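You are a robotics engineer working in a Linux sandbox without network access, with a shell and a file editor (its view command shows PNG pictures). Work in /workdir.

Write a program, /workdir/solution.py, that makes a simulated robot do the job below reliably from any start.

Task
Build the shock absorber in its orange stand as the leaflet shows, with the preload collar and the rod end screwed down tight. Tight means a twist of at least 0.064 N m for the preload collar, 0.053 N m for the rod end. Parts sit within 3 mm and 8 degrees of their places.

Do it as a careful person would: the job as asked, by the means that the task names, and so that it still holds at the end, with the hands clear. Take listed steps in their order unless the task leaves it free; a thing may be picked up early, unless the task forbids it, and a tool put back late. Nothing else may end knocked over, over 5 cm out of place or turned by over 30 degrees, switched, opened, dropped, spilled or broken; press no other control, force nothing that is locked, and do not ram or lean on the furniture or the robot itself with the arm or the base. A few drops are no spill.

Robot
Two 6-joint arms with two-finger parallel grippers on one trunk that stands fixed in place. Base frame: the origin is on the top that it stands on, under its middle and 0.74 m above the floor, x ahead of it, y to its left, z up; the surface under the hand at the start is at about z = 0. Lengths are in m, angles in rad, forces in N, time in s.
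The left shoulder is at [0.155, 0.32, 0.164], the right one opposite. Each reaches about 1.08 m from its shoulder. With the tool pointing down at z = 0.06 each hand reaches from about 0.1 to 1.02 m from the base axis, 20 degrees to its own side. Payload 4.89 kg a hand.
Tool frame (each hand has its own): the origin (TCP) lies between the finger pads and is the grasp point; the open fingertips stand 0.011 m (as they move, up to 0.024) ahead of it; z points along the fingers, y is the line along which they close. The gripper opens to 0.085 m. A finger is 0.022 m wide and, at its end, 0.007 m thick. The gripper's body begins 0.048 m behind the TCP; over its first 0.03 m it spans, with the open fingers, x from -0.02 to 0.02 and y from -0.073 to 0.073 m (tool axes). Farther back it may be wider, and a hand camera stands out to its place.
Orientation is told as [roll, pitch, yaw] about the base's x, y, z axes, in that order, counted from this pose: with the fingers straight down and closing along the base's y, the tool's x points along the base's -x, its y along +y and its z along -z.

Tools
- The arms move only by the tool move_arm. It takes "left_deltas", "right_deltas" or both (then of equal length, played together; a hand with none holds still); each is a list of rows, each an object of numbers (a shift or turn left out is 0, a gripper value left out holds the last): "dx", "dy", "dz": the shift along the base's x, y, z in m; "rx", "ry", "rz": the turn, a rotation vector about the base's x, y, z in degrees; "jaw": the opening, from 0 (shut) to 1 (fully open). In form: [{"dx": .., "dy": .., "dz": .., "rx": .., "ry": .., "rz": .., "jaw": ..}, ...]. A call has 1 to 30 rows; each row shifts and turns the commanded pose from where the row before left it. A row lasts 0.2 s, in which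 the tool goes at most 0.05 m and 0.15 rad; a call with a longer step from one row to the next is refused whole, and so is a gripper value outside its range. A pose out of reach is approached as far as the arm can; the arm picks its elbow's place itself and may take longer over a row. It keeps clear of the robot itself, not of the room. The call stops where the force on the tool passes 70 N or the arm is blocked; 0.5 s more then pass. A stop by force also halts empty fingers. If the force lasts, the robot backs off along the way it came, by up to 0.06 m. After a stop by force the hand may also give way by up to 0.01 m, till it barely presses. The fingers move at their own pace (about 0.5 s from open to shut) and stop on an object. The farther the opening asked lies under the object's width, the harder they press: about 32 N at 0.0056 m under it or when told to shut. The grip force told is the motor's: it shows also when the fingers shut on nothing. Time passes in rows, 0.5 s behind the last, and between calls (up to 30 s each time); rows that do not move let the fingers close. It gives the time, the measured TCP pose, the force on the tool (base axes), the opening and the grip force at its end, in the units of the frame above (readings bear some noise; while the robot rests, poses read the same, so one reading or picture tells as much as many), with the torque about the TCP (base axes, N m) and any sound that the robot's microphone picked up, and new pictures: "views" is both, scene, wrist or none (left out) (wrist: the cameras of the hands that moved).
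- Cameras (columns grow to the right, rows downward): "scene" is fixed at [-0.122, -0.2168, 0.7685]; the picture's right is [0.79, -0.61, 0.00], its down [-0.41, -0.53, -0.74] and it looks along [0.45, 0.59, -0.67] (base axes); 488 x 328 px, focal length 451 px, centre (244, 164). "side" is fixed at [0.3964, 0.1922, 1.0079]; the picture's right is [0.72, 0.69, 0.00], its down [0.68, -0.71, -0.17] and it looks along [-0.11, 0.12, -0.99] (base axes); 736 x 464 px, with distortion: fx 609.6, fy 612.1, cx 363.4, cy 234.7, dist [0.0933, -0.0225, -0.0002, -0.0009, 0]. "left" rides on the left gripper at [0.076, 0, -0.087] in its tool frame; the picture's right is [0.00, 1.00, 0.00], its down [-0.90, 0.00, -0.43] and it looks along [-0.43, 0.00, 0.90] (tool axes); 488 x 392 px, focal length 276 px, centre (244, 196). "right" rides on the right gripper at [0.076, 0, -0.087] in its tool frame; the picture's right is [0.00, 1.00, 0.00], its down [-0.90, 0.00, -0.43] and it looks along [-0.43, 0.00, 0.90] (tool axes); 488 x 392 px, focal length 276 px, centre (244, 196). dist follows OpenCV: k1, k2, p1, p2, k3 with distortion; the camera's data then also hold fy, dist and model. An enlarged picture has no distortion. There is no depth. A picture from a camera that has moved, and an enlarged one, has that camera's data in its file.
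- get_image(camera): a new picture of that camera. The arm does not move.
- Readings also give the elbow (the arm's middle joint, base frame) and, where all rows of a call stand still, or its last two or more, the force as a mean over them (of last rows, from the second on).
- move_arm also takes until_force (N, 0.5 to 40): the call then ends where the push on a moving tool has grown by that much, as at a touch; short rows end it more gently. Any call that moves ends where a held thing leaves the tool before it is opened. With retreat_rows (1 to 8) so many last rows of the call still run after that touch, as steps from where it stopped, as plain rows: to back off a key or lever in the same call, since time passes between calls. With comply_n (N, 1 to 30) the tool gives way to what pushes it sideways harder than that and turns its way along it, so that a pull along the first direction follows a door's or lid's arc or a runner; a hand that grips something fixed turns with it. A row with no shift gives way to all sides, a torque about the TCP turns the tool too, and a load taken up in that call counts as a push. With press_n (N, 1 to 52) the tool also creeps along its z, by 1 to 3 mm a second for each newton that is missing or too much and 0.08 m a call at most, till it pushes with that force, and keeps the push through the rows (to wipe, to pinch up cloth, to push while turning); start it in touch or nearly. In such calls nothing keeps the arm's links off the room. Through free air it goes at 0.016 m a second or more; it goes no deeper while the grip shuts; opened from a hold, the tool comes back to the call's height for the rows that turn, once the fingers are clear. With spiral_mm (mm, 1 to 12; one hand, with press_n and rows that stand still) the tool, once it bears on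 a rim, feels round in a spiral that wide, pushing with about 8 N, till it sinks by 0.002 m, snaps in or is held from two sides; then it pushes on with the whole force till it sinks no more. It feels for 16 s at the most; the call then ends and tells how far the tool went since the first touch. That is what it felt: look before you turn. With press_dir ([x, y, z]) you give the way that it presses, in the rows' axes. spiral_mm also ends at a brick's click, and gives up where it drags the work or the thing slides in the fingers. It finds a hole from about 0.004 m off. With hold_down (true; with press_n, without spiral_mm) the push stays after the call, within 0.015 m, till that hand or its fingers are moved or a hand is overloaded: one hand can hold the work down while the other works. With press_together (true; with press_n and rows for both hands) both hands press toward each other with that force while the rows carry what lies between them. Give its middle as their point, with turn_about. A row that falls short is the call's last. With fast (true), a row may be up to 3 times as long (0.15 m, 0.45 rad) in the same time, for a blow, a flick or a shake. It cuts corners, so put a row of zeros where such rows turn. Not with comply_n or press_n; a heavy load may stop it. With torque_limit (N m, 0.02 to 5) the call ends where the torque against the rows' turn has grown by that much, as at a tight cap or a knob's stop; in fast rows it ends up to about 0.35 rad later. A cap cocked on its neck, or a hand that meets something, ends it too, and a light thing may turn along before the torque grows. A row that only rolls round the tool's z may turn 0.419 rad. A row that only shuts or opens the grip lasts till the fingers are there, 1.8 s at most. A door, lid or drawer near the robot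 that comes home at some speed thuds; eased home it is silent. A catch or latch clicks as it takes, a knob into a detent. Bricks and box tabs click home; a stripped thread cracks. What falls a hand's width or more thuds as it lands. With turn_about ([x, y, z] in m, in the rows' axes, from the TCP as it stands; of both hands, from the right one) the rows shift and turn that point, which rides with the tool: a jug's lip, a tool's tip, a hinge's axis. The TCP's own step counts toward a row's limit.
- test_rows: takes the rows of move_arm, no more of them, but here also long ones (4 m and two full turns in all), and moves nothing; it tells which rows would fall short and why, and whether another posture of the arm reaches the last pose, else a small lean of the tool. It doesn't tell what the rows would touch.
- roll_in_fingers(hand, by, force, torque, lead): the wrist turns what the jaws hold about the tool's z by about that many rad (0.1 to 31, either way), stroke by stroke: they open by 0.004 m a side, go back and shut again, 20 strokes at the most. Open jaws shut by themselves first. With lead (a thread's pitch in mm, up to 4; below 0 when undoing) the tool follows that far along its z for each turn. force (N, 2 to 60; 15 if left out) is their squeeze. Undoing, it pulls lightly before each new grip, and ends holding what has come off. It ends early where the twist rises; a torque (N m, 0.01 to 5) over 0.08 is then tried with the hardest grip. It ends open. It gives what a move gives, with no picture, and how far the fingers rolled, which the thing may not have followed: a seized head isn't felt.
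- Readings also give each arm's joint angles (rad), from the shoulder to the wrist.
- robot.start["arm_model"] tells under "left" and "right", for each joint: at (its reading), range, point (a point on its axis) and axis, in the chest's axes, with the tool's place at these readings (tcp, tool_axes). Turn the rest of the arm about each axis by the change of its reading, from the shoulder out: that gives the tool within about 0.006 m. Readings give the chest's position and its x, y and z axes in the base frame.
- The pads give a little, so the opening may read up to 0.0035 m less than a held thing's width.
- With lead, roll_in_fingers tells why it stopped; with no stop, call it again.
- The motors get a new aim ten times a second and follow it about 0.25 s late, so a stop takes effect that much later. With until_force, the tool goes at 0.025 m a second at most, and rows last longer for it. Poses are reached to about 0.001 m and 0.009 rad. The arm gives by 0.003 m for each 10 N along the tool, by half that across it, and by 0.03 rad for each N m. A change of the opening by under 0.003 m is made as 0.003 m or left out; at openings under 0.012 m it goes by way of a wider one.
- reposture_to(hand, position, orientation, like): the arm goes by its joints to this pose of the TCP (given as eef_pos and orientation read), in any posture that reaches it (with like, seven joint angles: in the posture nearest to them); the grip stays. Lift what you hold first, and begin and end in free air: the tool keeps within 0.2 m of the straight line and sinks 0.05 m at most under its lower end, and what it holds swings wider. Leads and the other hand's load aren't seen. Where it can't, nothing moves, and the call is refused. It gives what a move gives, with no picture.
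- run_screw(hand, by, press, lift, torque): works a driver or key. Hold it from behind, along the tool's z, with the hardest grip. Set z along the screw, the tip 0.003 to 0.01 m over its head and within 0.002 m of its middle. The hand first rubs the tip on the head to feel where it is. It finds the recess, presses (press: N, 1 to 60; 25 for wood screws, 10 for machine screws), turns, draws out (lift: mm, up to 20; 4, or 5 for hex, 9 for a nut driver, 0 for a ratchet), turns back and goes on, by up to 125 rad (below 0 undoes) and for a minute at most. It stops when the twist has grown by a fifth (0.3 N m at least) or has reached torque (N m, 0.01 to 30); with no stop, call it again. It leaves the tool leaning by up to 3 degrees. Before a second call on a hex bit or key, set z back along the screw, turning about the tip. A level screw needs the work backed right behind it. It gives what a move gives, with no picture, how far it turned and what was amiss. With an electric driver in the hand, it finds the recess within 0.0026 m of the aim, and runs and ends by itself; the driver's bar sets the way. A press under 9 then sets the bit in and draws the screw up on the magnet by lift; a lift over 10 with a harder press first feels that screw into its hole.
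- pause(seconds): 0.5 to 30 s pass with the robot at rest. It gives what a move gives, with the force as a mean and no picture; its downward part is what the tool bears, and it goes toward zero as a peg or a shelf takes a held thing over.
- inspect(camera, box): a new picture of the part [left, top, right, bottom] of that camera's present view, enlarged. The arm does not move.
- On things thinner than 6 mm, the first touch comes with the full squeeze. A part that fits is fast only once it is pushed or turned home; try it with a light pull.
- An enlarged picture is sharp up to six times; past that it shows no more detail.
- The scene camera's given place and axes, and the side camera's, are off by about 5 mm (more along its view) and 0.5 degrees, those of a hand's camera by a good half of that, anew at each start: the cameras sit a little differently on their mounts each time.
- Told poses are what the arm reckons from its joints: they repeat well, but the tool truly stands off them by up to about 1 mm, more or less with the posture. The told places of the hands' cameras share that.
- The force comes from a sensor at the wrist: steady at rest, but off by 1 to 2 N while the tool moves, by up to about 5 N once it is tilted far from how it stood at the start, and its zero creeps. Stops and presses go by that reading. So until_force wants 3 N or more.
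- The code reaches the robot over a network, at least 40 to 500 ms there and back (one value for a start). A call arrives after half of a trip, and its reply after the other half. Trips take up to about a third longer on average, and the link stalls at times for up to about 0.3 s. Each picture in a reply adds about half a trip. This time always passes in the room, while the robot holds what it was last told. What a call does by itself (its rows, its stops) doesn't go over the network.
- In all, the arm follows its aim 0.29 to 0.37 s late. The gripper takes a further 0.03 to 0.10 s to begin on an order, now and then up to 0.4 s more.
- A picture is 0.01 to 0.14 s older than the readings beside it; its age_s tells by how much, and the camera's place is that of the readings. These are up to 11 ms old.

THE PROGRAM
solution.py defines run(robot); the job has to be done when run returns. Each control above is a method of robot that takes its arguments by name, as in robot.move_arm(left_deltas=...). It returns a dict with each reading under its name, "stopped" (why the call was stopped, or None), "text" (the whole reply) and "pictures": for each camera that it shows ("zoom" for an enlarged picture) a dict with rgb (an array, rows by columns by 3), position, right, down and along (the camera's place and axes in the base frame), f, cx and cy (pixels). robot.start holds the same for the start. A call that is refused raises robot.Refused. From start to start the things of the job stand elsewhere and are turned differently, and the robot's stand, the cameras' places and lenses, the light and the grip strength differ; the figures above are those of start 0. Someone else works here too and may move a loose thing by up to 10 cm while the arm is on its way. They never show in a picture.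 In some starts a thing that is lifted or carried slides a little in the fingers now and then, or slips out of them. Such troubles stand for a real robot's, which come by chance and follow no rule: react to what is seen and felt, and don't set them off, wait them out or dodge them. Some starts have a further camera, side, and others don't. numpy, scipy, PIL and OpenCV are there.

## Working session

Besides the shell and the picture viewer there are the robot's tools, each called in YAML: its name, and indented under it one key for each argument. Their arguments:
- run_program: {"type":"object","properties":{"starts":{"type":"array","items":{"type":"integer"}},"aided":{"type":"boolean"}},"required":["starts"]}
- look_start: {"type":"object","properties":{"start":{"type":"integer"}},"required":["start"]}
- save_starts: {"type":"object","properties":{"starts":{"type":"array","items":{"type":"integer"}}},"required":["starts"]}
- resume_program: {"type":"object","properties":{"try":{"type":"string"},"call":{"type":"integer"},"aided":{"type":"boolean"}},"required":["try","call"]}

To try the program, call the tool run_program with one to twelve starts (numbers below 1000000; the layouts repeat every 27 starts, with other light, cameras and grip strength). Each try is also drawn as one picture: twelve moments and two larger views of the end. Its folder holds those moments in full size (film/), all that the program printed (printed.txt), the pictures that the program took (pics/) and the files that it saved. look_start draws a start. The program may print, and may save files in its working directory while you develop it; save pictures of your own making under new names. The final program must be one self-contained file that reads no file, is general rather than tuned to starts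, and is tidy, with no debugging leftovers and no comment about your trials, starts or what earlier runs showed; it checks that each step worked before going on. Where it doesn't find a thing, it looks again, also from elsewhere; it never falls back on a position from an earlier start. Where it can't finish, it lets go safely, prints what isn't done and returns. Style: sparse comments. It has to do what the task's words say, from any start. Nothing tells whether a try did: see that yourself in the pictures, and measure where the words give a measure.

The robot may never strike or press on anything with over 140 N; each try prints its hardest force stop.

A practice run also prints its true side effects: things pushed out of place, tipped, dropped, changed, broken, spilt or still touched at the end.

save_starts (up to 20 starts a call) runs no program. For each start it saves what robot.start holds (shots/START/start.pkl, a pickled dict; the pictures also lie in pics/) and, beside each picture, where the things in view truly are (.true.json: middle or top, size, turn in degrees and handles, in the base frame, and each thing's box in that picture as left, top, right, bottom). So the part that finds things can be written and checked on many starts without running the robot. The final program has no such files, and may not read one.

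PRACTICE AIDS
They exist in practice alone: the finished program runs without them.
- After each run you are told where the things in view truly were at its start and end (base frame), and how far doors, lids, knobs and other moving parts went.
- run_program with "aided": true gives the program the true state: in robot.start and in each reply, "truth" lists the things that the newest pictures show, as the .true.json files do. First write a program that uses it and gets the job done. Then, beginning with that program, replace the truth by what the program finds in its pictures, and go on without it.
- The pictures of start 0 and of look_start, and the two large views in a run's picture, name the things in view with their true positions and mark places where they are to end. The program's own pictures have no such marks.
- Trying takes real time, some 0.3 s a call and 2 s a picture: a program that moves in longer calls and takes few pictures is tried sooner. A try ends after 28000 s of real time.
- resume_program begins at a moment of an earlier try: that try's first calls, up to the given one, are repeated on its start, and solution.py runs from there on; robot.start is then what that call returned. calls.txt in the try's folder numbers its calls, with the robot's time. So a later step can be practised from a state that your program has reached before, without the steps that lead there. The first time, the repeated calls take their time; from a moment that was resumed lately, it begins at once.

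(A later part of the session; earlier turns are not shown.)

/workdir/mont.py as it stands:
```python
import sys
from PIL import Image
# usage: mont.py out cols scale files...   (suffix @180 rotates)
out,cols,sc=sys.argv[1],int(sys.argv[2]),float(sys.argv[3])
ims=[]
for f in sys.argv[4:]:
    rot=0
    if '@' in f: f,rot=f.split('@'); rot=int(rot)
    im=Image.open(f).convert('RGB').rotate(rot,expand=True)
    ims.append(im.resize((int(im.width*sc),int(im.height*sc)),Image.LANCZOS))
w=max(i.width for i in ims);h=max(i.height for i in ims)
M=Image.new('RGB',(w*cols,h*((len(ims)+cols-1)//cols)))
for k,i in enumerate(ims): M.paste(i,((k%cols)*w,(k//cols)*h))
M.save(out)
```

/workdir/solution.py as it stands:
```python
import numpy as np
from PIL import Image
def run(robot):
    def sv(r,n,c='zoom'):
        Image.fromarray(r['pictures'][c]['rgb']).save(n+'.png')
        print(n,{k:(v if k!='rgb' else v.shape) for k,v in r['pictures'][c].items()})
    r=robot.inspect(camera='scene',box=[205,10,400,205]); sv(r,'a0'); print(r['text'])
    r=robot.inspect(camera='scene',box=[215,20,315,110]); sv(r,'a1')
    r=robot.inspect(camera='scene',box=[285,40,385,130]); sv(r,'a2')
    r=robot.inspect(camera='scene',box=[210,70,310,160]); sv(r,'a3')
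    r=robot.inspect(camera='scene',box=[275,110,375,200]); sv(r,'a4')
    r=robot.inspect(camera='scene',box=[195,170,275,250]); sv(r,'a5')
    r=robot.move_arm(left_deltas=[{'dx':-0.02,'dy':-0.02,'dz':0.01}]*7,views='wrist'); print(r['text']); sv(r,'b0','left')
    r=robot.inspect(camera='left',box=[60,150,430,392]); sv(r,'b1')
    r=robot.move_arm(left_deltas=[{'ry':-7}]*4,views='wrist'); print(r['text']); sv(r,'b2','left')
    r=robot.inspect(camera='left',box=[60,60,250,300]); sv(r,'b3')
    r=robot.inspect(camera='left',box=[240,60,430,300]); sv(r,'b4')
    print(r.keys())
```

View /workdir/m.png

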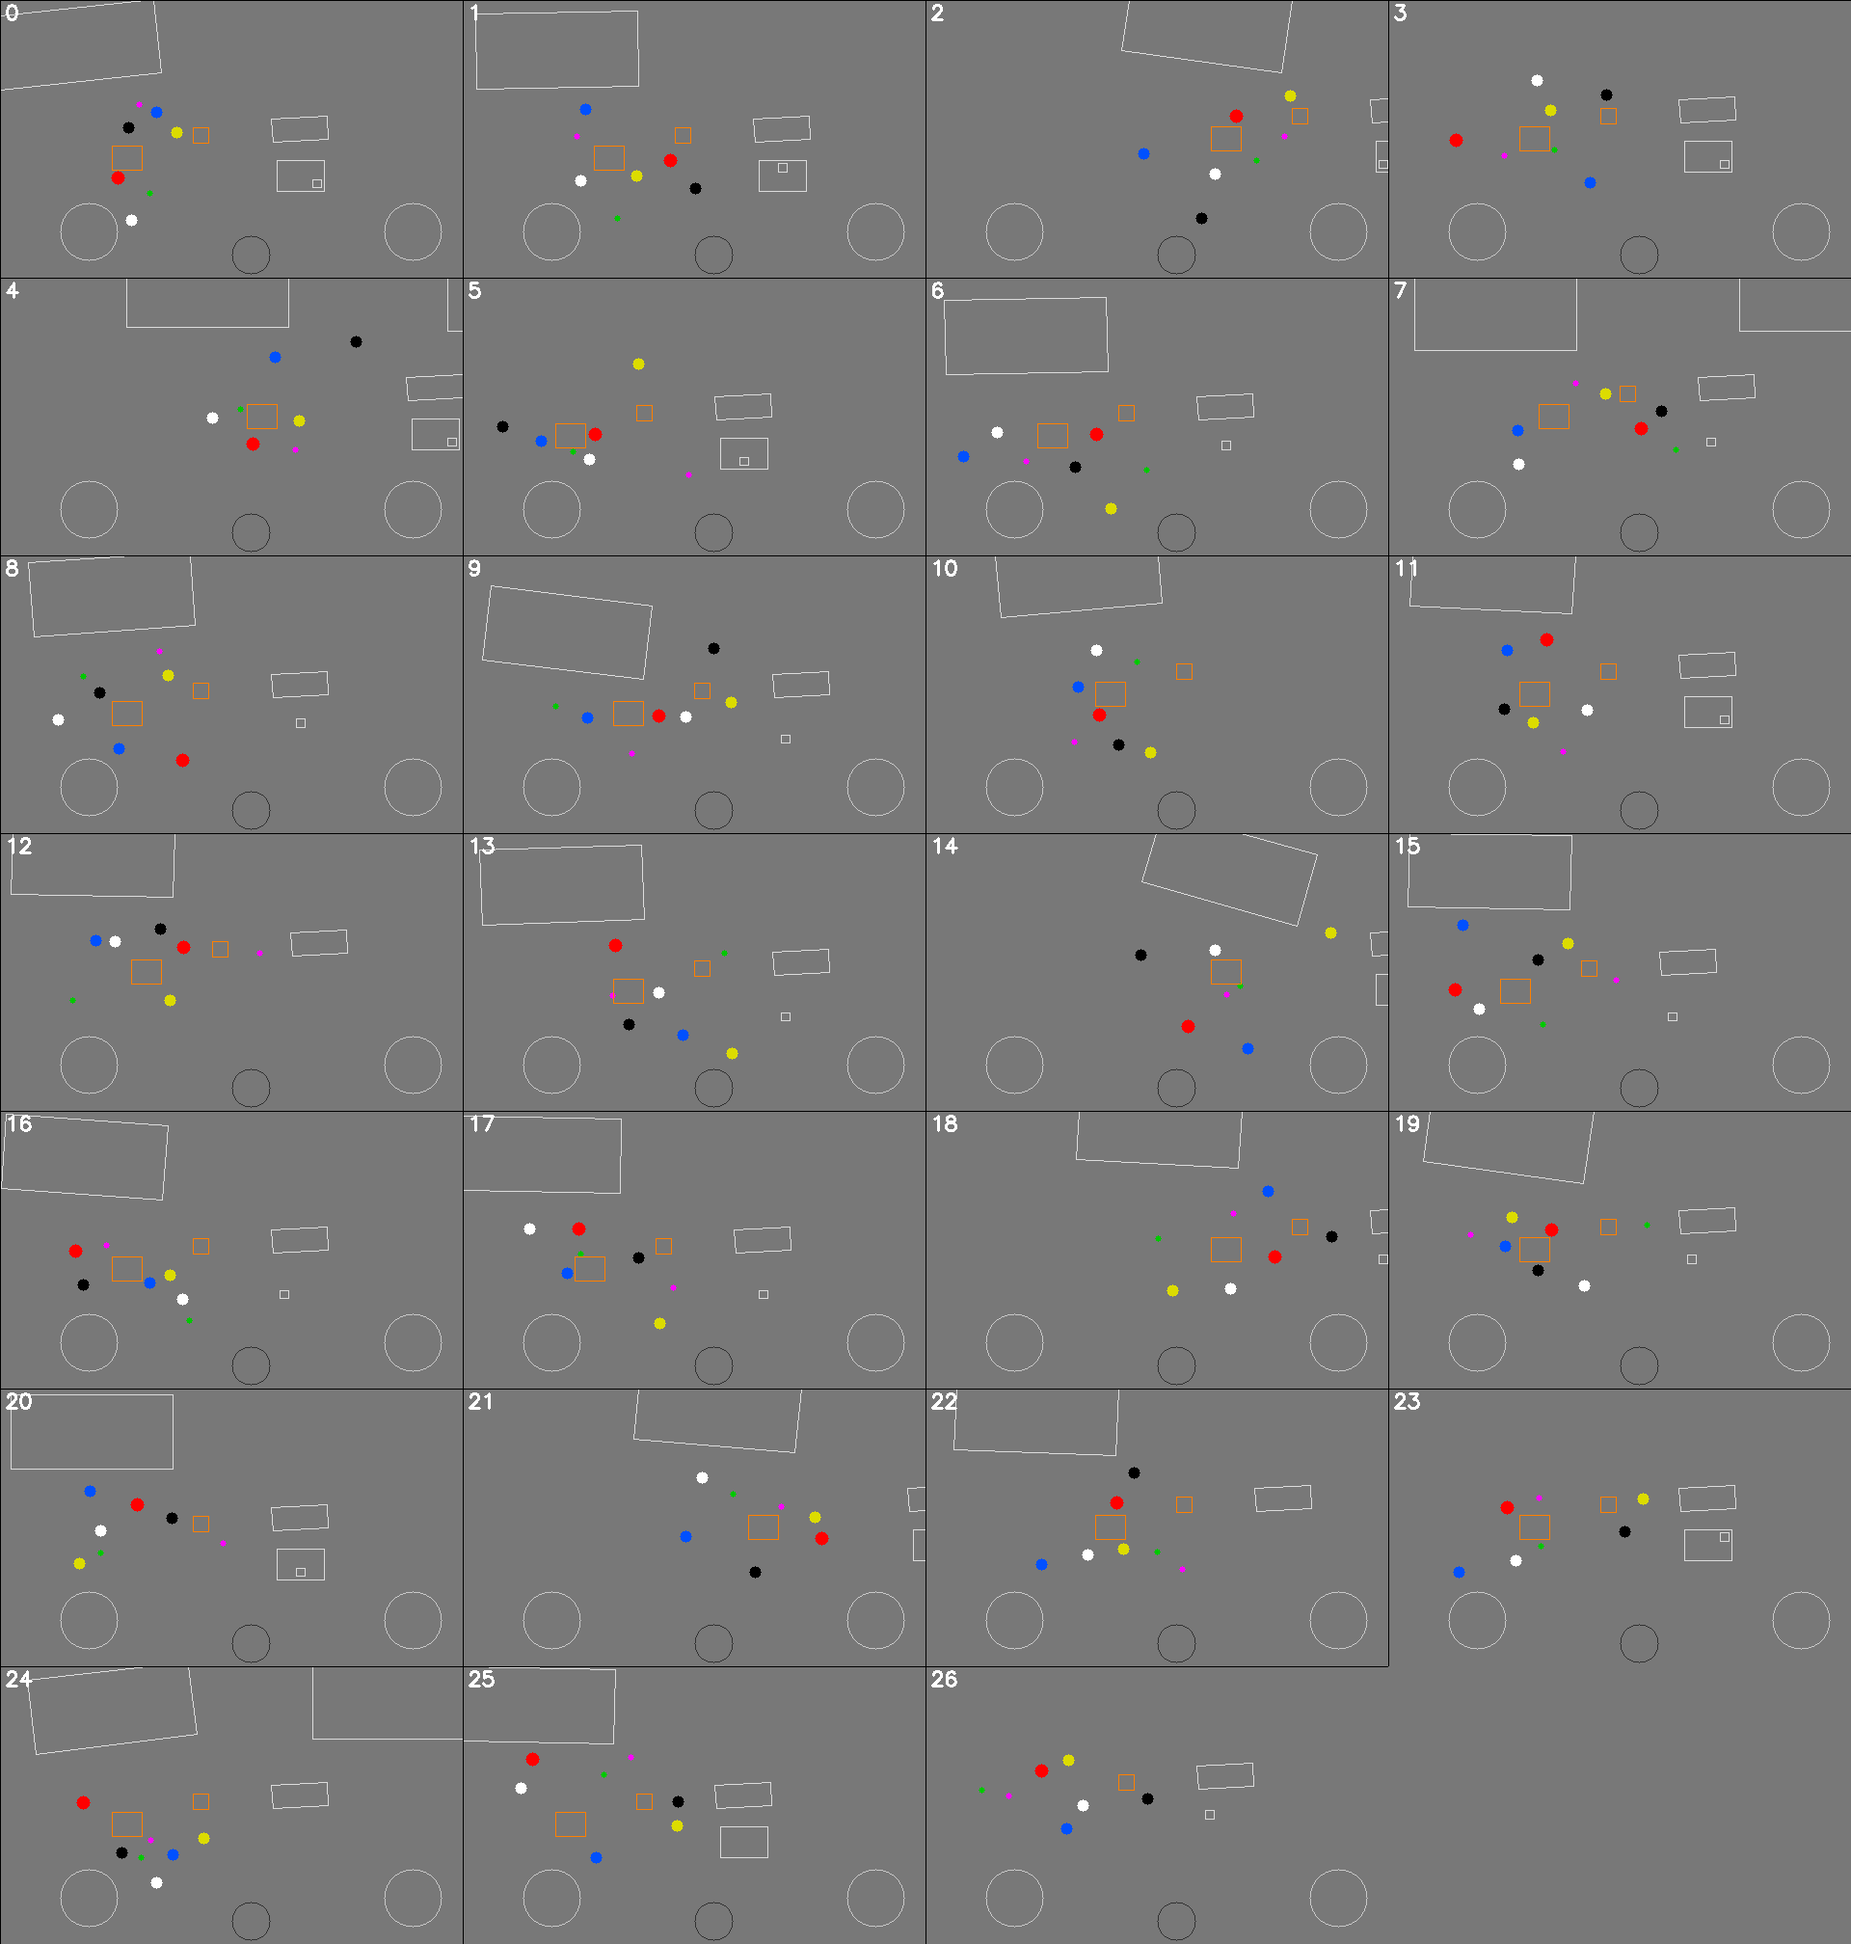

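```bash
cd /workdir; python3 -c "
import pickle,os,numpy as np
np.set_printoptions(precision=3,suppress=True,linewidth=200)
for s in sorted(int(x) for x in os.listdir('shots')):
    st=pickle.load(open(f'shots/{s}/start.pkl','rb'))
    P=st['pictures']
    print(s,np.array(st['left_joint angles'])[[0,1,3,4,5,6]],np.array(st['right_joint angles'])[[0,1,3,4,5,6]],st['arm_model']['left']['point'][0],st['arm_model']['right']['point'][0],P['left']['f'],P['right']['f'],P['left']['rgb'].shape, 'dist' in P['left'], P['scene']['f'],P['scene']['rgb'].shape,'dist' in P['scene'], (P['left']['position']-st['left_eef_pos']),P['left']['along'])
"
```

```text
0 [-0.759 -0.248  1.918  1.67   1.571 -0.759] [0.75  0.176 1.422 1.599 1.571 0.75 ] [0.06, 0.42, 0.0] [0.06, -0.42, 0.0] 276.0 276.0 (392, 488, 3) False 450.6 (328, 488, 3) False [-0.076 -0.     0.086] [ 0.428 -0.001 -0.904]
1 [-0.541 -0.23   1.726  1.496  1.571 -0.541] [0.733 0.162 1.525 1.688 1.571 0.733] [0.06, 0.42, 0.0] [0.06, -0.42, 0.0] 276.0 276.0 (392, 488, 3) False 450.6 (328, 488, 3) False [-0.077 -0.     0.086] [ 0.43   0.    -0.903]
2 [0.611 0.503 1.08  1.583 1.571 0.611] [-0.709 -0.213  1.88   1.669  1.569 -0.709] [0.06, 0.42, 0.0] [0.06, -0.42, 0.0] 276.0 276.0 (392, 488, 3) False 450.6 (328, 488, 3) False [-0.076 -0.     0.086] [ 0.43  -0.001 -0.903]
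3 [-1.335 -0.258  1.719  1.461  1.573 -1.337] [0.688 0.347 1.197 1.545 1.571 0.688] [0.06, 0.42, 0.0] [0.06, -0.42, 0.0] 276.0 276.0 (392, 488, 3) False 450.6 (328, 488, 3) False [-0.076 -0.     0.087] [ 0.428 -0.002 -0.904]
4 [0.443 0.3   1.241 1.539 1.571 0.443] [-0.326  0.021  1.433  1.456  1.571 -0.326] [0.06, 0.42, 0.0] [0.06, -0.42, 0.0] 276.0 276.0 (392, 488, 3) False 450.6 (328, 488, 3) False [-0.077  0.     0.086] [ 0.429  0.    -0.904]
5 [ 2.456 -1.592  1.78   0.187  1.571  2.454] [0.74  0.164 1.351 1.517 1.571 0.74 ] [0.06, 0.42, 0.0] [0.06, -0.42, 0.0] 276.0 276.0 (392, 488, 3) False 450.6 (328, 488, 3) False [-0.076 -0.     0.086] [ 0.431  0.001 -0.902]
6 [-0.611 -0.321  1.962  1.641  1.571 -0.609] [0.693 0.351 1.216 1.569 1.571 0.693] [0.06, 0.42, 0.0] [0.06, -0.42, 0.0] 276.0 276.0 (392, 488, 3) False 240.1 (328, 488, 3) False [-0.076  0.     0.086] [ 0.431  0.001 -0.902]
7 [-0.192 -0.141  1.834  1.693  1.571 -0.192] [0.257 0.091 1.487 1.578 1.569 0.257] [0.06, 0.42, 0.0] [0.06, -0.42, 0.0] 276.0 276.0 (392, 488, 3) False 404.8 (328, 488, 3) False [-0.077 -0.     0.086] [ 0.43  -0.002 -0.903]
8 [-0.63  -0.464  1.909  1.445  1.571 -0.63 ] [0.686 0.344 1.229 1.571 1.571 0.684] [0.06, 0.42, 0.0] [0.06, -0.42, 0.0] 276.0 276.0 (392, 488, 3) False 422.6 (328, 488, 3) False [-0.076 -0.     0.086] [ 0.432 -0.    -0.902]
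9 [-1.292 -0.194  1.899  1.707  1.569 -1.292] [0.737 0.162 1.454 1.616 1.571 0.738] [0.06, 0.42, 0.0] [0.06, -0.42, 0.0] 276.0 276.0 (392, 488, 3) False 435.8 (328, 488, 3) False [-0.077  0.     0.086] [ 0.43   0.001 -0.903]
10 [-0.668 -0.332  1.911  1.58   1.571 -0.668] [0.7   0.119 1.358 1.477 1.569 0.7  ] [0.06, 0.42, 0.0] [0.06, -0.42, 0.0] 276.0 276.0 (392, 488, 3) False 443.0 (328, 488, 3) False [-0.076 -0.     0.086] [ 0.429 -0.    -0.903]
11 [-1.299 -0.209  1.67   1.463  1.571 -1.299] [0.616 0.265 1.417 1.684 1.571 0.616] [0.06, 0.42, 0.0] [0.06, -0.42, 0.0] 276.0 276.0 (392, 488, 3) False 450.6 (328, 488, 3) False [-0.077  0.     0.086] [ 0.431  0.001 -0.902]
12 [-1.295 -0.208  1.761  1.553  1.571 -1.295] [0.55  0.426 1.162 1.588 1.571 0.55 ] [0.06, 0.42, 0.0] [0.06, -0.42, 0.0] 276.0 276.0 (392, 488, 3) False 444.1 (328, 488, 3) False [-0.077  0.     0.086] [ 0.43  -0.001 -0.903]
13 [-0.885 -0.168  1.843  1.676  1.571 -0.885] [0.757 0.19  1.503 1.695 1.569 0.756] [0.06, 0.42, 0.0] [0.06, -0.42, 0.0] 276.0 276.0 (392, 488, 3) False 406.8 (328, 488, 3) False [-0.076  0.     0.086] [ 0.431  0.    -0.902]
14 [0.564 0.204 1.485 1.691 1.571 0.564] [-0.632 -0.517  1.869  1.354  1.571 -0.628] [0.06, 0.42, 0.0] [0.06, -0.42, 0.0] 276.0 276.0 (392, 488, 3) False 408.8 (328, 488, 3) False [-0.077 -0.     0.086] [ 0.431  0.001 -0.902]
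15 [-0.536 -0.37   1.977  1.607  1.571 -0.536] [0.73  0.157 1.307 1.464 1.571 0.73 ] [0.06, 0.42, 0.0] [0.06, -0.42, 0.0] 276.0 276.0 (392, 488, 3) False 450.6 (328, 488, 3) False [-0.076 -0.     0.086] [ 0.429  0.002 -0.903]
16 [-0.517 -0.457  1.876  1.419  1.571 -0.517] [0.754 0.187 1.26  1.449 1.569 0.754] [0.06, 0.42, 0.0] [0.06, -0.42, 0.0] 276.0 276.0 (392, 488, 3) False 450.6 (328, 488, 3) False [-0.076 -0.     0.086] [ 0.431 -0.001 -0.902]
17 [-0.447 -0.382  1.758  1.375  1.571 -0.447] [0.668 0.077 1.412 1.491 1.573 0.668] [0.06, 0.42, 0.0] [0.06, -0.42, 0.0] 276.0 276.0 (392, 488, 3) False 442.9 (328, 488, 3) False [-0.076  0.     0.086] [ 0.43  -0.    -0.903]
18 [0.686 0.101 1.384 1.484 1.569 0.684] [-0.428 -0.112  1.637  1.525  1.571 -0.428] [0.06, 0.42, 0.0] [0.06, -0.42, 0.0] 276.0 276.0 (392, 488, 3) False 450.6 (328, 488, 3) False [-0.076 -0.     0.086] [ 0.432 -0.003 -0.902]
19 [-0.759 -0.087  1.541  1.457  1.573 -0.761] [0.759 0.195 1.229 1.426 1.571 0.759] [0.06, 0.42, 0.0] [0.06, -0.42, 0.0] 276.0 276.0 (392, 488, 3) False 450.6 (328, 488, 3) False [-0.076  0.     0.086] [ 0.431  0.003 -0.902]
20 [-0.817 -0.098  1.689  1.592  1.571 -0.817] [0.675 0.086 1.442 1.529 1.571 0.675] [0.06, 0.42, 0.0] [0.06, -0.42, 0.0] 276.0 276.0 (392, 488, 3) False 220.5 (328, 488, 3) False [-0.076 -0.     0.086] [ 0.431  0.001 -0.902]
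21 [0.454 0.312 1.314 1.627 1.571 0.454] [-0.672 -0.264  1.773  1.511  1.571 -0.672] [0.06, 0.42, 0.0] [0.06, -0.42, 0.0] 276.0 276.0 (392, 488, 3) False 450.6 (328, 488, 3) False [-0.076  0.     0.086] [ 0.43  -0.001 -0.903]
22 [-0.321  0.208  1.464  1.67   1.573 -0.319] [0.531 0.161 1.37  1.531 1.571 0.531] [0.06, 0.42, 0.0] [0.06, -0.42, 0.0] 276.0 276.0 (392, 488, 3) False 417.5 (328, 488, 3) False [-0.076  0.     0.086] [ 0.428  0.    -0.904]
23 [-1.244 -0.166  1.73   1.564  1.571 -1.243] [0.635 0.037 1.501 1.538 1.571 0.637] [0.06, 0.42, 0.0] [0.06, -0.42, 0.0] 276.0 276.0 (392, 488, 3) False 444.5 (328, 488, 3) False [-0.077  0.     0.086] [ 0.431  0.001 -0.902]
24 [-0.738 -0.232  1.672  1.442  1.569 -0.74 ] [0.585 0.229 1.445 1.676 1.571 0.585] [0.06, 0.42, 0.0] [0.06, -0.42, 0.0] 276.0 276.0 (392, 488, 3) False 450.6 (328, 488, 3) False [-0.076  0.     0.086] [ 0.431 -0.    -0.902]
25 [-0.585 -0.127  1.646  1.518  1.571 -0.585] [0.726 0.15  1.522 1.674 1.571 0.726] [0.06, 0.42, 0.0] [0.06, -0.42, 0.0] 276.0 276.0 (392, 488, 3) False 450.6 (328, 488, 3) False [-0.077  0.     0.086] [ 0.431 -0.002 -0.902]
26 [-1.625 -0.25   1.787  1.538  1.571 -1.621] [0.628 0.284 1.134 1.419 1.571 0.628] [0.06, 0.42, 0.0] [0.06, -0.42, 0.0] 276.0 276.0 (392, 488, 3) False 428.7 (328, 488, 3) False [-0.076  0.     0.086] [ 0.429  0.002 -0.903]
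27 [-0.843 -0.469  2.059  1.592  1.571 -0.843] [0.745 0.171 1.346 1.518 1.569 0.747] [0.06, 0.42, 0.0] [0.06, -0.42, 0.0] 276.0 276.0 (392, 488, 3) False 450.6 (328, 488, 3) False [-0.077 -0.     0.086] [ 0.43  -0.    -0.903]
28 [-0.595 -0.026  1.676  1.651  1.571 -0.595] [0.66  0.068 1.421 1.491 1.569 0.661] [0.06, 0.42, 0.0] [0.06, -0.42, 0.0] 276.0 276.0 (392, 488, 3) False 383.7 (328, 488, 3) False [-0.076  0.     0.086] [ 0.432 -0.    -0.902]
29 [0.759 0.197 1.227 1.424 1.571 0.759] [-0.623 -0.225  1.714  1.491  1.569 -0.623] [0.06, 0.42, 0.0] [0.06, -0.42, 0.0] 276.0 276.0 (392, 488, 3) False 450.6 (328, 488, 3) False [-0.076 -0.001  0.086] [ 0.43   0.001 -0.903]
30 [-1.295 -0.202  1.674  1.471  1.571 -1.295] [0.719 0.141 1.501 1.642 1.571 0.719] [0.06, 0.42, 0.0] [0.06, -0.42, 0.0] 276.0 276.0 (392, 488, 3) False 450.6 (328, 488, 3) False [-0.076  0.001  0.086] [ 0.431  0.    -0.902]
31 [0.401 0.253 1.267 1.52  1.571 0.401] [-0.51  -0.215  1.642  1.428  1.571 -0.51 ] [0.06, 0.42, 0.0] [0.06, -0.42, 0.0] 276.0 276.0 (392, 488, 3) False 345.3 (328, 488, 3) False [-0.077 -0.     0.086] [ 0.43   0.001 -0.903]
54 [-0.539 -0.408  1.799  1.391  1.571 -0.539] [0.726 0.147 1.457 1.606 1.571 0.726] [0.06, 0.42, 0.0] [0.06, -0.42, 0.0] 276.0 276.0 (392, 488, 3) False 450.6 (328, 488, 3) False [-0.076 -0.     0.086] [ 0.429 -0.002 -0.903]
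55 [-0.585 -0.199  1.876  1.677  1.569 -0.585] [0.707 0.124 1.436 1.56  1.571 0.707] [0.06, 0.42, 0.0] [0.06, -0.42, 0.0] 276.0 276.0 (392, 488, 3) False 445.9 (328, 488, 3) False [-0.076 -0.     0.086] [ 0.43  -0.002 -0.903]
```

```bash
mkdir -p /workdir/dev; cd /workdir/dev; cat > kin0.py <<'E'
import time
import numpy as np
import cv2
from PIL import Image
from scipy.spatial.transform import Rotation as Rot

np.set_printoptions(precision=4, suppress=True, linewidth=200)
UP = np.array([0.0, 0.0, 1.0])
R0 = np.diag([-1.0, 1.0, -1.0])
SIGN = {'left': 1.0, 'right': -1.0}
CAM_AT = np.array([0.076, 0.0, -0.087])


def tool_axes(heading, tilt):
    h = np.array([np.cos(heading), np.sin(heading), 0.0])
    z = np.sin(tilt) * h - np.cos(tilt) * UP
    x = np.cos(tilt) * h + np.sin(tilt) * UP
    return np.column_stack([x, np.cross(z, x), z])


def fk(side, q):
    s = SIGN[side]
    a = -s * q[0]
    r = np.array([np.cos(a), np.sin(a), 0]); l = np.array([-np.sin(a), np.cos(a), 0])
    b = np.array([0.06, s * 0.42, 0.164])
    e = b - s * 0.007 * l + 0.425 * (np.sin(q[1]) * r + np.cos(q[1]) * UP)
    w1 = e + 0.392 * (np.sin(q[1] + q[2]) * r + np.cos(q[1] + q[2]) * UP)
    w2 = w1 - s * 0.127 * l
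    ph = q[1] + q[2] - q[3]
    d = np.cos(ph) * r - np.sin(ph) * UP; n = np.sin(ph) * r + np.cos(ph) * UP
    dl = q[4] - np.pi / 2
    z = -n * np.cos(dl) + s * l * np.sin(dl)
    x0 = -d; y0 = np.cross(z, x0)
    x = np.cos(q[5]) * x0 - s * np.sin(q[5]) * y0
    return w2 + 0.1 * d + 0.242 * z, np.column_stack([x, np.cross(z, x), z])


def ik(side, p, R):
    s = SIGN[side]
    w = p - 0.242 * R[:, 2] - np.array([0.06, s * 0.42, 0.164])
    rho = np.hypot(w[0], w[1])
    if rho < 0.135: return None
    a = np.arctan2(w[1], w[0]) + s * np.arcsin(0.134 / rho)
    r = np.array([np.cos(a), np.sin(a), 0]); l = np.array([-np.sin(a), np.cos(a), 0])
    z = R[:, 2]
    dl = np.arcsin(s * z @ l)
    ph = np.arctan2(-z @ r, -z[2])
    d = np.cos(ph) * r - np.sin(ph) * UP
    u, v = w @ r - 0.1 * np.cos(ph), w[2] + 0.1 * np.sin(ph)
    c = (u * u + v * v - 0.425 ** 2 - 0.392 ** 2) / (2 * 0.425 * 0.392)
    if abs(c) > 1: return None
    q2 = np.arccos(c)
    q1 = np.arctan2(u, v) - np.arctan2(0.392 * np.sin(q2), 0.425 + 0.392 * c)
    y0 = np.cross(z, -d)
    return np.array([-s * a, q1, q2, q1 + q2 - ph, dl + np.pi / 2, np.arctan2(-s * R[:, 0] @ y0, -R[:, 0] @ d)])


class Arm:
    def __init__(s, robot, side):
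        s.robot, s.side = robot, side
        s.take(robot.start)

    def take(s, r):
        k = s.side
        s.r = r
        s.p = np.array(r[k + '_eef_pos'])
        s.R = Rot.from_euler('xyz', r[k + '_orientation']).as_matrix() @ R0
        s.q = np.array(r[k + '_joint angles'])[[0, 1, 3, 4, 5, 6]]
        s.F = np.array(r[k + '_contact_force']); s.M = np.array(r[k + '_moment'])
        s.w = r[k + '_grip_width']; s.g = r[k + '_grasp_force']
        return r

    def rows(s, poses, jaw=None):
        out, p, R = [], s.p, s.R
        for p2, R2 in poses:
            d = p2 - p; w = Rot.from_matrix(R2 @ R.T).as_rotvec(degrees=True)
            out.append(dict(zip(('dx', 'dy', 'dz', 'rx', 'ry', 'rz'), map(float, np.r_[d, w]))))
            p, R = p2, R2
        if jaw is not None: out[0]['jaw'] = float(jaw)
        return out

    def play(s, rows, **kw):
        for i in range(0, len(rows), 30):
            r = s.take(s.robot.move_arm(**{s.side + '_deltas': rows[i:i + 30]}, **kw))
            if r['stopped'] or 'out of reach' in r['text']:
                print('STOP', r['stopped'], [x for x in r['text'].split('\n') if 'reach' in x]); break
        return r

    def line(s, p, R=None, step=0.03, jaw=None, **kw):
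        R = s.R if R is None else R
        p = np.array(p, float)
        w = Rot.from_matrix(R @ s.R.T).as_rotvec()
        n = int(max(np.linalg.norm(p - s.p) / step, np.linalg.norm(w) / 0.12)) + 1
        return s.play(s.rows([(s.p + (p - s.p) * t, Rot.from_rotvec(w * t).as_matrix() @ s.R) for t in np.arange(1, n + 1) / n], jaw), **kw)

    def joint(s, p, R, jaw=None, **kw):
        p = np.array(p, float)
        q = ik(s.side, p, R); q0 = ik(s.side, s.p, s.R)
        n = int(max(np.abs(q - q0).sum() / 0.14, np.abs(q - q0)[:3].sum() / 0.05)) + 1
        return s.play(s.rows([fk(s.side, q0 + (q - q0) * t) for t in np.arange(1, n + 1) / n], jaw), **kw)

    def jaw(s, w):
        return s.play([{'jaw': float(w / 0.085)}])


def project(c, P):
    d = np.asarray(P, float) - c['position']
    z = d @ c['along']
    return np.stack([c['cx'] + c['f'] * (d @ c['right']) / z, c['cy'] + c['f'] * (d @ c['down']) / z], -1)


def told_cam(a):
    al = np.array([-0.43, 0, 0.903]); dn = np.array([-0.903, 0, -0.43])
    return dict(position=a.p + a.R @ CAM_AT, right=a.R[:, 1], down=a.R @ dn, along=a.R @ al, f=276., cx=244., cy=196.)


def zoom(a, P, k=6.0):
    u, v = project(told_cam(a), P)
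    w, h = 244 / k, 196 / k
    u = np.clip(u, w, 488 - w); v = np.clip(v, h, 392 - h)
    return a.robot.inspect(camera=a.side, box=[float(x) for x in (u - w, v - h, u + w, v + h)])['pictures']['zoom']


def save(name, c):
    import pickle
    Image.fromarray(c['rgb']).save(name + '.png')
    pickle.dump(c, open(name + '.pkl', 'wb'))

E
python3 - <<'E'
import sys; sys.path.insert(0,'/workdir/dev')
from kin0 import *
import pickle
for s in (0,2,5,7):
    st=pickle.load(open(f'/workdir/shots/{s}/start.pkl','rb'))
    for side in SIGN:
        m=st['arm_model'][side]; q=np.array(m['at'])[[0,1,3,4,5,6]]
        p,R=fk(side,q); print(p-st[side+'_eef_pos'],np.abs(R-np.array(m['tool_axes'])).max(), ik(side,p,R)-q)
for side,P in (('left',(.3,-.03,.1)),('right',(.3,-.03,.1))):
  for h in range(-180,180,20): print(side,h,ik(side,np.array(P),tool_axes(np.radians(h),np.radians(38))))
E
```

```text
[ 0.0002 -0.0001  0.    ] 0.0004501153914727103 [-0.  0.  0.  0.  0. -0.]
[-0.     -0.0001  0.    ] 0.0002218868651055488 [ 0.  0. -0.  0.  0.  0.]
[0.0001 0.0001 0.0001] 0.0008895622332156703 [-0.  0. -0.  0.  0. -0.]
[ 0.0001  0.0002 -0.0001] 0.003735095367662982 [-0. -0.  0.  0.  0. -0.]
[0.0002 0.0001 0.    ] 0.0010437069085429196 [-4.1204  0.9928  0.3259  1.3198 -0.0006 -4.1204]
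[-0.0001  0.      0.    ] 0.001356337611560246 [ 0.  0.  0.  0.  0. -0.]
[-0.0001 -0.      0.    ] 0.0019315126206274505 [ 0. -0.  0.  0.  0.  0.]
[-0.0002 -0.0002  0.0002] 0.002042748038098542 [-0.  0.  0.  0.  0.  0.]
left -180 [0.6308 0.3987 1.7424 1.5782 1.1992 0.5222]
left -160 [0.5642 0.3116 1.9012 1.7673 1.0618 0.7955]
left -140 [0.5147 0.2231 2.0775 2.0335 0.9562 1.1276]
left -120 [0.4928 0.156  2.2504 2.3823 0.9079 1.5317]
left -100 [0.5123 0.1336 2.3904 2.7773 0.951  1.9901]
left -80 [0.5867 0.1524 2.4724 3.1192 1.1088 2.4506]
left -60 [0.7146 0.1869 2.4893 3.3122 1.3684 2.8758]
left -40 [ 0.8649  0.2216  2.4469  3.3249  1.6732 -3.0097]
left -20 [ 0.9935  0.2509  2.3594  3.1686  1.9496 -2.607 ]
left 0 [ 1.0751  0.2743  2.2394  2.8696  2.1431 -2.1722]
left 20 [ 1.1084  0.3036  2.0912  2.4829  2.229  -1.7143]
left 40 [ 1.1025  0.3537  1.9236  2.1011  2.2136 -1.2821]
left 60 [ 1.068   0.4187  1.7606  1.7948  2.1255 -0.9157]
left 80 [ 1.0133  0.4796  1.6269  1.5801  1.9949 -0.6161]
left 100 [ 0.9451  0.5212  1.5391  1.4476  1.8426 -0.3647]
left 120 [ 0.8684  0.5348  1.5073  1.3867  1.6805 -0.1414]
left 140 [0.7878 0.5173 1.5343 1.3903 1.5157 0.0707]
left 160 [0.7071 0.4701 1.6159 1.4543 1.3533 0.2867]
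right -180 [0.541  0.3074 1.8676 1.585  1.2482 0.4421]
right -160 [0.6272 0.373  1.7601 1.4889 1.4009 0.2213]
right -140 [0.7161 0.4132 1.6959 1.446  1.5598 0.0141]
right -120 [ 0.8034  0.4248  1.6818  1.4579  1.72   -0.1936]
right -100 [ 0.8852  0.4074  1.7203  1.5295  1.8766 -0.416 ]
right -80 [ 0.9572  0.3646  1.8086  1.6696  2.0225 -0.6701]
right -60 [ 1.0136  0.3048  1.9385  1.891   2.1451 -0.9758]
right -40 [ 1.047   0.2436  2.0952  2.2041  2.2222 -1.351 ]
right -20 [ 1.0469  0.1999  2.2556  2.5905  2.2222 -1.7913]
right 0 [ 1.0004  0.1764  2.3978  2.9734  2.1155 -2.2541]
right 20 [ 0.8952  0.1537  2.5141  3.2565  1.8963 -2.6949]
right 40 [ 0.7345  0.1173  2.5981  3.3782  1.5932 -3.1129]
right 60 [0.5571 0.066  2.6324 3.3019 1.2768 2.7436]
right 80 [0.4228 0.0137 2.5992 3.027  1.0367 2.2829]
right 100 [ 0.3601 -0.0024  2.4961  2.6368  0.9209  1.8046]
right 120 [0.3586 0.0423 2.3433 2.2579 0.9181 1.3625]
right 140 [0.398  0.1275 2.1727 1.9571 0.9913 0.9929]
right 160 [0.4622 0.2223 2.009  1.7377 1.108  0.6927]
```

```bash
cd /workdir; cat > dev/e1.py <<'E'
def run(robot):
    L,Rr=Arm(robot,'left'),Arm(robot,'right')
    d=np.radians
    T={t['name']:np.array(t['centre']) for t in robot.start['truth']} if isinstance(robot.start.get('truth'),list) else robot.start.get('truth')
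    print(T)
    L.joint([.33,.2,.25],tool_axes(d(180),0))
    R=tool_axes(d(-90),d(-64.5))
    Rr.joint(np.array([.30,-.2,.32])-R@CAM_AT,R)
    print(Rr.r['text'])
    def shot(n,k=1.6):
        save(n,zoom(Rr,L.p+[0,0,.05],k)); print(n,L.p,L.R.round(3).tolist(),L.w)
    shot('h0'); shot('h1',3)
    L.jaw(0.028); shot('h2',3)
    L.joint([.33,.2,.25],tool_axes(d(90),0)); shot('h3'); shot('h4',3)
    L.jaw(0.085); shot('h5',3)
    L.jaw(0.045); shot('h6',3)
    L.jaw(0.0); shot('h7',3)
    save('l0',robot.get_image(camera='left')['pictures']['left'])
    L.jaw(0.028)
    save('l1',robot.get_image(camera='left')['pictures']['left'])
    r=robot.move_arm(left_deltas=[{}],views='both')
    print(r['text']); print(r.keys())
    print(robot.test_rows(left_deltas=[{'dy':-.9}])['text'])
E
cat dev/kin0.py dev/e1.py > solution.py
```

```text
(no output)
```

run_program:
  starts: [18]
  aided: true

```text
start 18: the program ran to its end; ended at 28 s after 22 calls; force stops 0; side effects: none; picture: runs/004_start18/film.png
truly, at the start (base frame, m): short spring middle [0.194, 0.008, 0.009], turned 167.0 degrees; spring coupler middle [0.198, -0.14, 0.007], turned -76.0 degrees; bump stop middle [0.33, 0.047, 0.007], turned -139.0 degrees; long spring middle [0.451, -0.238, 0.023], turned -110.0 degrees; spring seat middle [0.335, -0.404, 0.006], turned -38.0 degrees; preload collar middle [0.281, -0.256, 0.006], turned 68.0 degrees; rod end middle [0.393, -0.149, 0.005], turned 29.0 degrees; shock body middle [0.3, -0.13, 0.075], turned -90.0 degrees; leaflet middle [0.618, 0.044, 0.133], turned -93.0 degrees; gearbox cover middle [0.375, -0.578, 0.016], turned -87.0 degrees; peg stand middle [0.36, -0.32, 0.009], turned -90.0 degrees; skate bearing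 middle [0.276, -0.538, 0.017], turned -90.0 degrees; leaflet middle [0.619, -0.82, 0.133], turned -90.0 degrees
truly, at the end (base frame, m): short spring middle [0.194, 0.008, 0.009], turned 167.0 degrees; spring coupler middle [0.198, -0.14, 0.007], turned -76.0 degrees; bump stop middle [0.33, 0.047, 0.007], turned -139.0 degrees; long spring middle [0.451, -0.238, 0.023], turned -110.0 degrees; spring seat middle [0.335, -0.404, 0.006], turned -38.0 degrees; preload collar middle [0.281, -0.256, 0.006], turned 68.0 degrees; rod end middle [0.393, -0.149, 0.005], turned 29.0 degrees; shock body middle [0.3, -0.13, 0.075], turned -90.0 degrees; leaflet middle [0.618, 0.044, 0.133], turned -93.0 degrees; peg stand middle [0.36, -0.32, 0.009], turned -90.0 degrees
093, -0.658, 0.0, 2.293, 1.44, 0.456, -1.782]
right_elbow: [-0.1979, -0.389, 0.5]
right joints allow a turn about the tool's z of: [4.712, -1.222]
chest position: [-0.0002, -0.0002, 0.1638]
chest axes: [[1.0, 0.0, 0.0], [0.0, 1.0, 0.0], [0.0, 0.0, 1.0]]
h0 [0.3297 0.2002 0.2502] [[-1.0, -0.005, 0.0], [-0.005, 1.0, -0.002], [-0.0, -0.002, -1.0]] 0.0851
h1 [0.3297 0.2002 0.2502] [[-1.0, -0.005, 0.0], [-0.005, 1.0, -0.002], [-0.0, -0.002, -1.0]] 0.0851
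h2 [0.3303 0.2001 0.2502] [[-1.0, -0.005, 0.0], [-0.005, 1.0, -0.002], [-0.0, -0.002, -1.0]] 0.0281
h3 [0.3302 0.2    0.2502] [[0.003, 1.0, 0.0], [1.0, -0.003, 0.0], [0.0, 0.0, -1.0]] 0.0285
h4 [0.3302 0.2    0.2502] [[0.003, 1.0, 0.0], [1.0, -0.003, 0.0], [0.0, 0.0, -1.0]] 0.0285
h5 [0.3302 0.2    0.2501] [[0.002, 1.0, 0.0], [1.0, -0.002, 0.0], [0.0, 0.0, -1.0]] 0.0847
h6 [0.3302 0.2    0.2501] [[0.002, 1.0, 0.0], [1.0, -0.002, 0.0], [0.0, 0.0, -1.0]] 0.0448
h7 [0.3302 0.2    0.25  ] [[0.002, 1.0, 0.0], [1.0, -0.002, 0.0], [0.0, 0.0, -1.0]] 0.0
t: 27.7
left_eef_pos: [0.3302, 0.2, 0.25]
left_orientation: [0.0, 0.0, -1.573]
left_contact_force: [-0.8, 0.4, -0.8]
left_mean force: [-0.63, 0.26, -0.9]
left_moment: [-0.05, -0.11, -0.01]
left_grip_width: 0.0281
left_grasp_force: 0.2
left_joint angles: [0.288, -0.4, 0.0, 2.133, 1.733, 1.571, -1.285]
left_elbow: [-0.1001, 0.4599, 0.5559]
right_eef_pos: [0.3002, -0.0895, 0.3514]
right_orientation: [0.012, -1.126, 1.56]
right_contact_force: [1.7, -5.4, -3.1]
right_mean force: [1.61, -5.19, -2.78]
right_moment: [0.72, 0.08, 0.23]
right_grip_width: 0.0851
right_grasp_force: 0.1
right_joint angles: [-0.093, -0.658, 0.0, 2.293, 1.44, 0.456, -1.782]
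right_elbow: [-0.1979, -0.389, 0.5]
left joints allow a turn about the tool's z of: [1.745, -4.189]
chest position: [-0.0002, -0.0002, 0.1638]
chest axes: [[1.0, 0.0, 0.0], [0.0, 1.0, 0.0], [0.0, 0.0, 1.0]]
dict_keys(['stopped', 'text', 't', 'left_eef_pos', 'left_orientation', 'left_contact_force', 'left_mean force', 'left_moment', 'left_grip_width', 'left_grasp_force', 'left_joint angles', 'left_elbow', 'right_eef_pos', 'right_orientation', 'right_contact_force', 'right_mean force', 'right_moment', 'right_grip_width', 'right_grasp_force', 'right_joint angles', 'right_elbow', "left joints allow a turn about the tool's z of", 'chest position', 'chest axes', 'truth', 'pictures'])
left hand would fall short: row 1 (row 1: the arm would meet the other arm; short by 0.592 m and 0.0 rad; no clear posture reaches the last pose from here)
```

```bash
cd /workdir; R=runs/004_start18; python3 mont.py m.png 3 1.2 $R/h0.png $R/h1.png $R/h2.png $R/h3.png $R/h4.png $R/h5.png $R/h6.png $R/h7.png $R/l0.png $R/l1.png; head -c 1500 $R/printed.txt
```

```text
{'short spring': array([0.194, 0.008, 0.009]), 'spring coupler': array([ 0.198, -0.14 ,  0.007]), 'bump stop': array([0.33 , 0.047, 0.007]), 'long spring': array([ 0.451, -0.238,  0.023]), 'spring seat': array([ 0.335, -0.404,  0.006]), 'preload collar': array([ 0.281, -0.256,  0.006]), 'rod end': array([ 0.393, -0.149,  0.005]), 'shock body': array([ 0.3  , -0.13 ,  0.075]), 'leaflet': array([ 0.619, -0.82 ,  0.133]), 'gearbox cover': array([ 0.375, -0.578,  0.016]), 'peg stand': array([ 0.36 , -0.32 ,  0.009]), 'skate bearing': array([ 0.276, -0.538,  0.017])}
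t: 15.4
left_eef_pos: [0.3303, 0.2001, 0.2503]
left_orientation: [-0.002, 0.0, 0.005]
left_contact_force: [0.8, 0.2, 0.2]
left_moment: [-0.02, 0.13, 0.0]
left_grip_width: 0.0851
left_grasp_force: 0.1
left_joint angles: [0.286, -0.4, 0.0, 2.133, 1.733, 1.569, 0.291]
left_elbow: [-0.1011, 0.4599, 0.556]
right_eef_pos: [0.3001, -0.0895, 0.3514]
right_orientation: [0.01, -1.124, 1.56]
right_contact_force: [1.5, -5.1, -2.6]
right_moment: [0.63, 0.06, 0.2]
right_grip_width: 0.0851
right_grasp_force: 0.0
right_joint angles: [-0.093, -0.658, 0.0, 2.293, 1.44, 0.456, -1.782]
right_elbow: [-0.1979, -0.389, 0.5]
right joints allow a turn about the tool's z of: [4.712, -1.222]
chest position: [-0.0002, -0.0002, 0.1638]
chest axes: [[1.0, 0.0, 0.0], [0.0, 1.0, 0.0], [0.0, 0.0, 1.0]]
h0 [0.3297 0.2002 0.2502] [[-1.0, -0.005, 0.0], [-0.005, 1.0, -0.002], [-0.0, -0.002, -1.0]] 0.0851
h1 [0.3297 0.2002 0.2502] [[-1.0, -0.005, 0.0], [-
```

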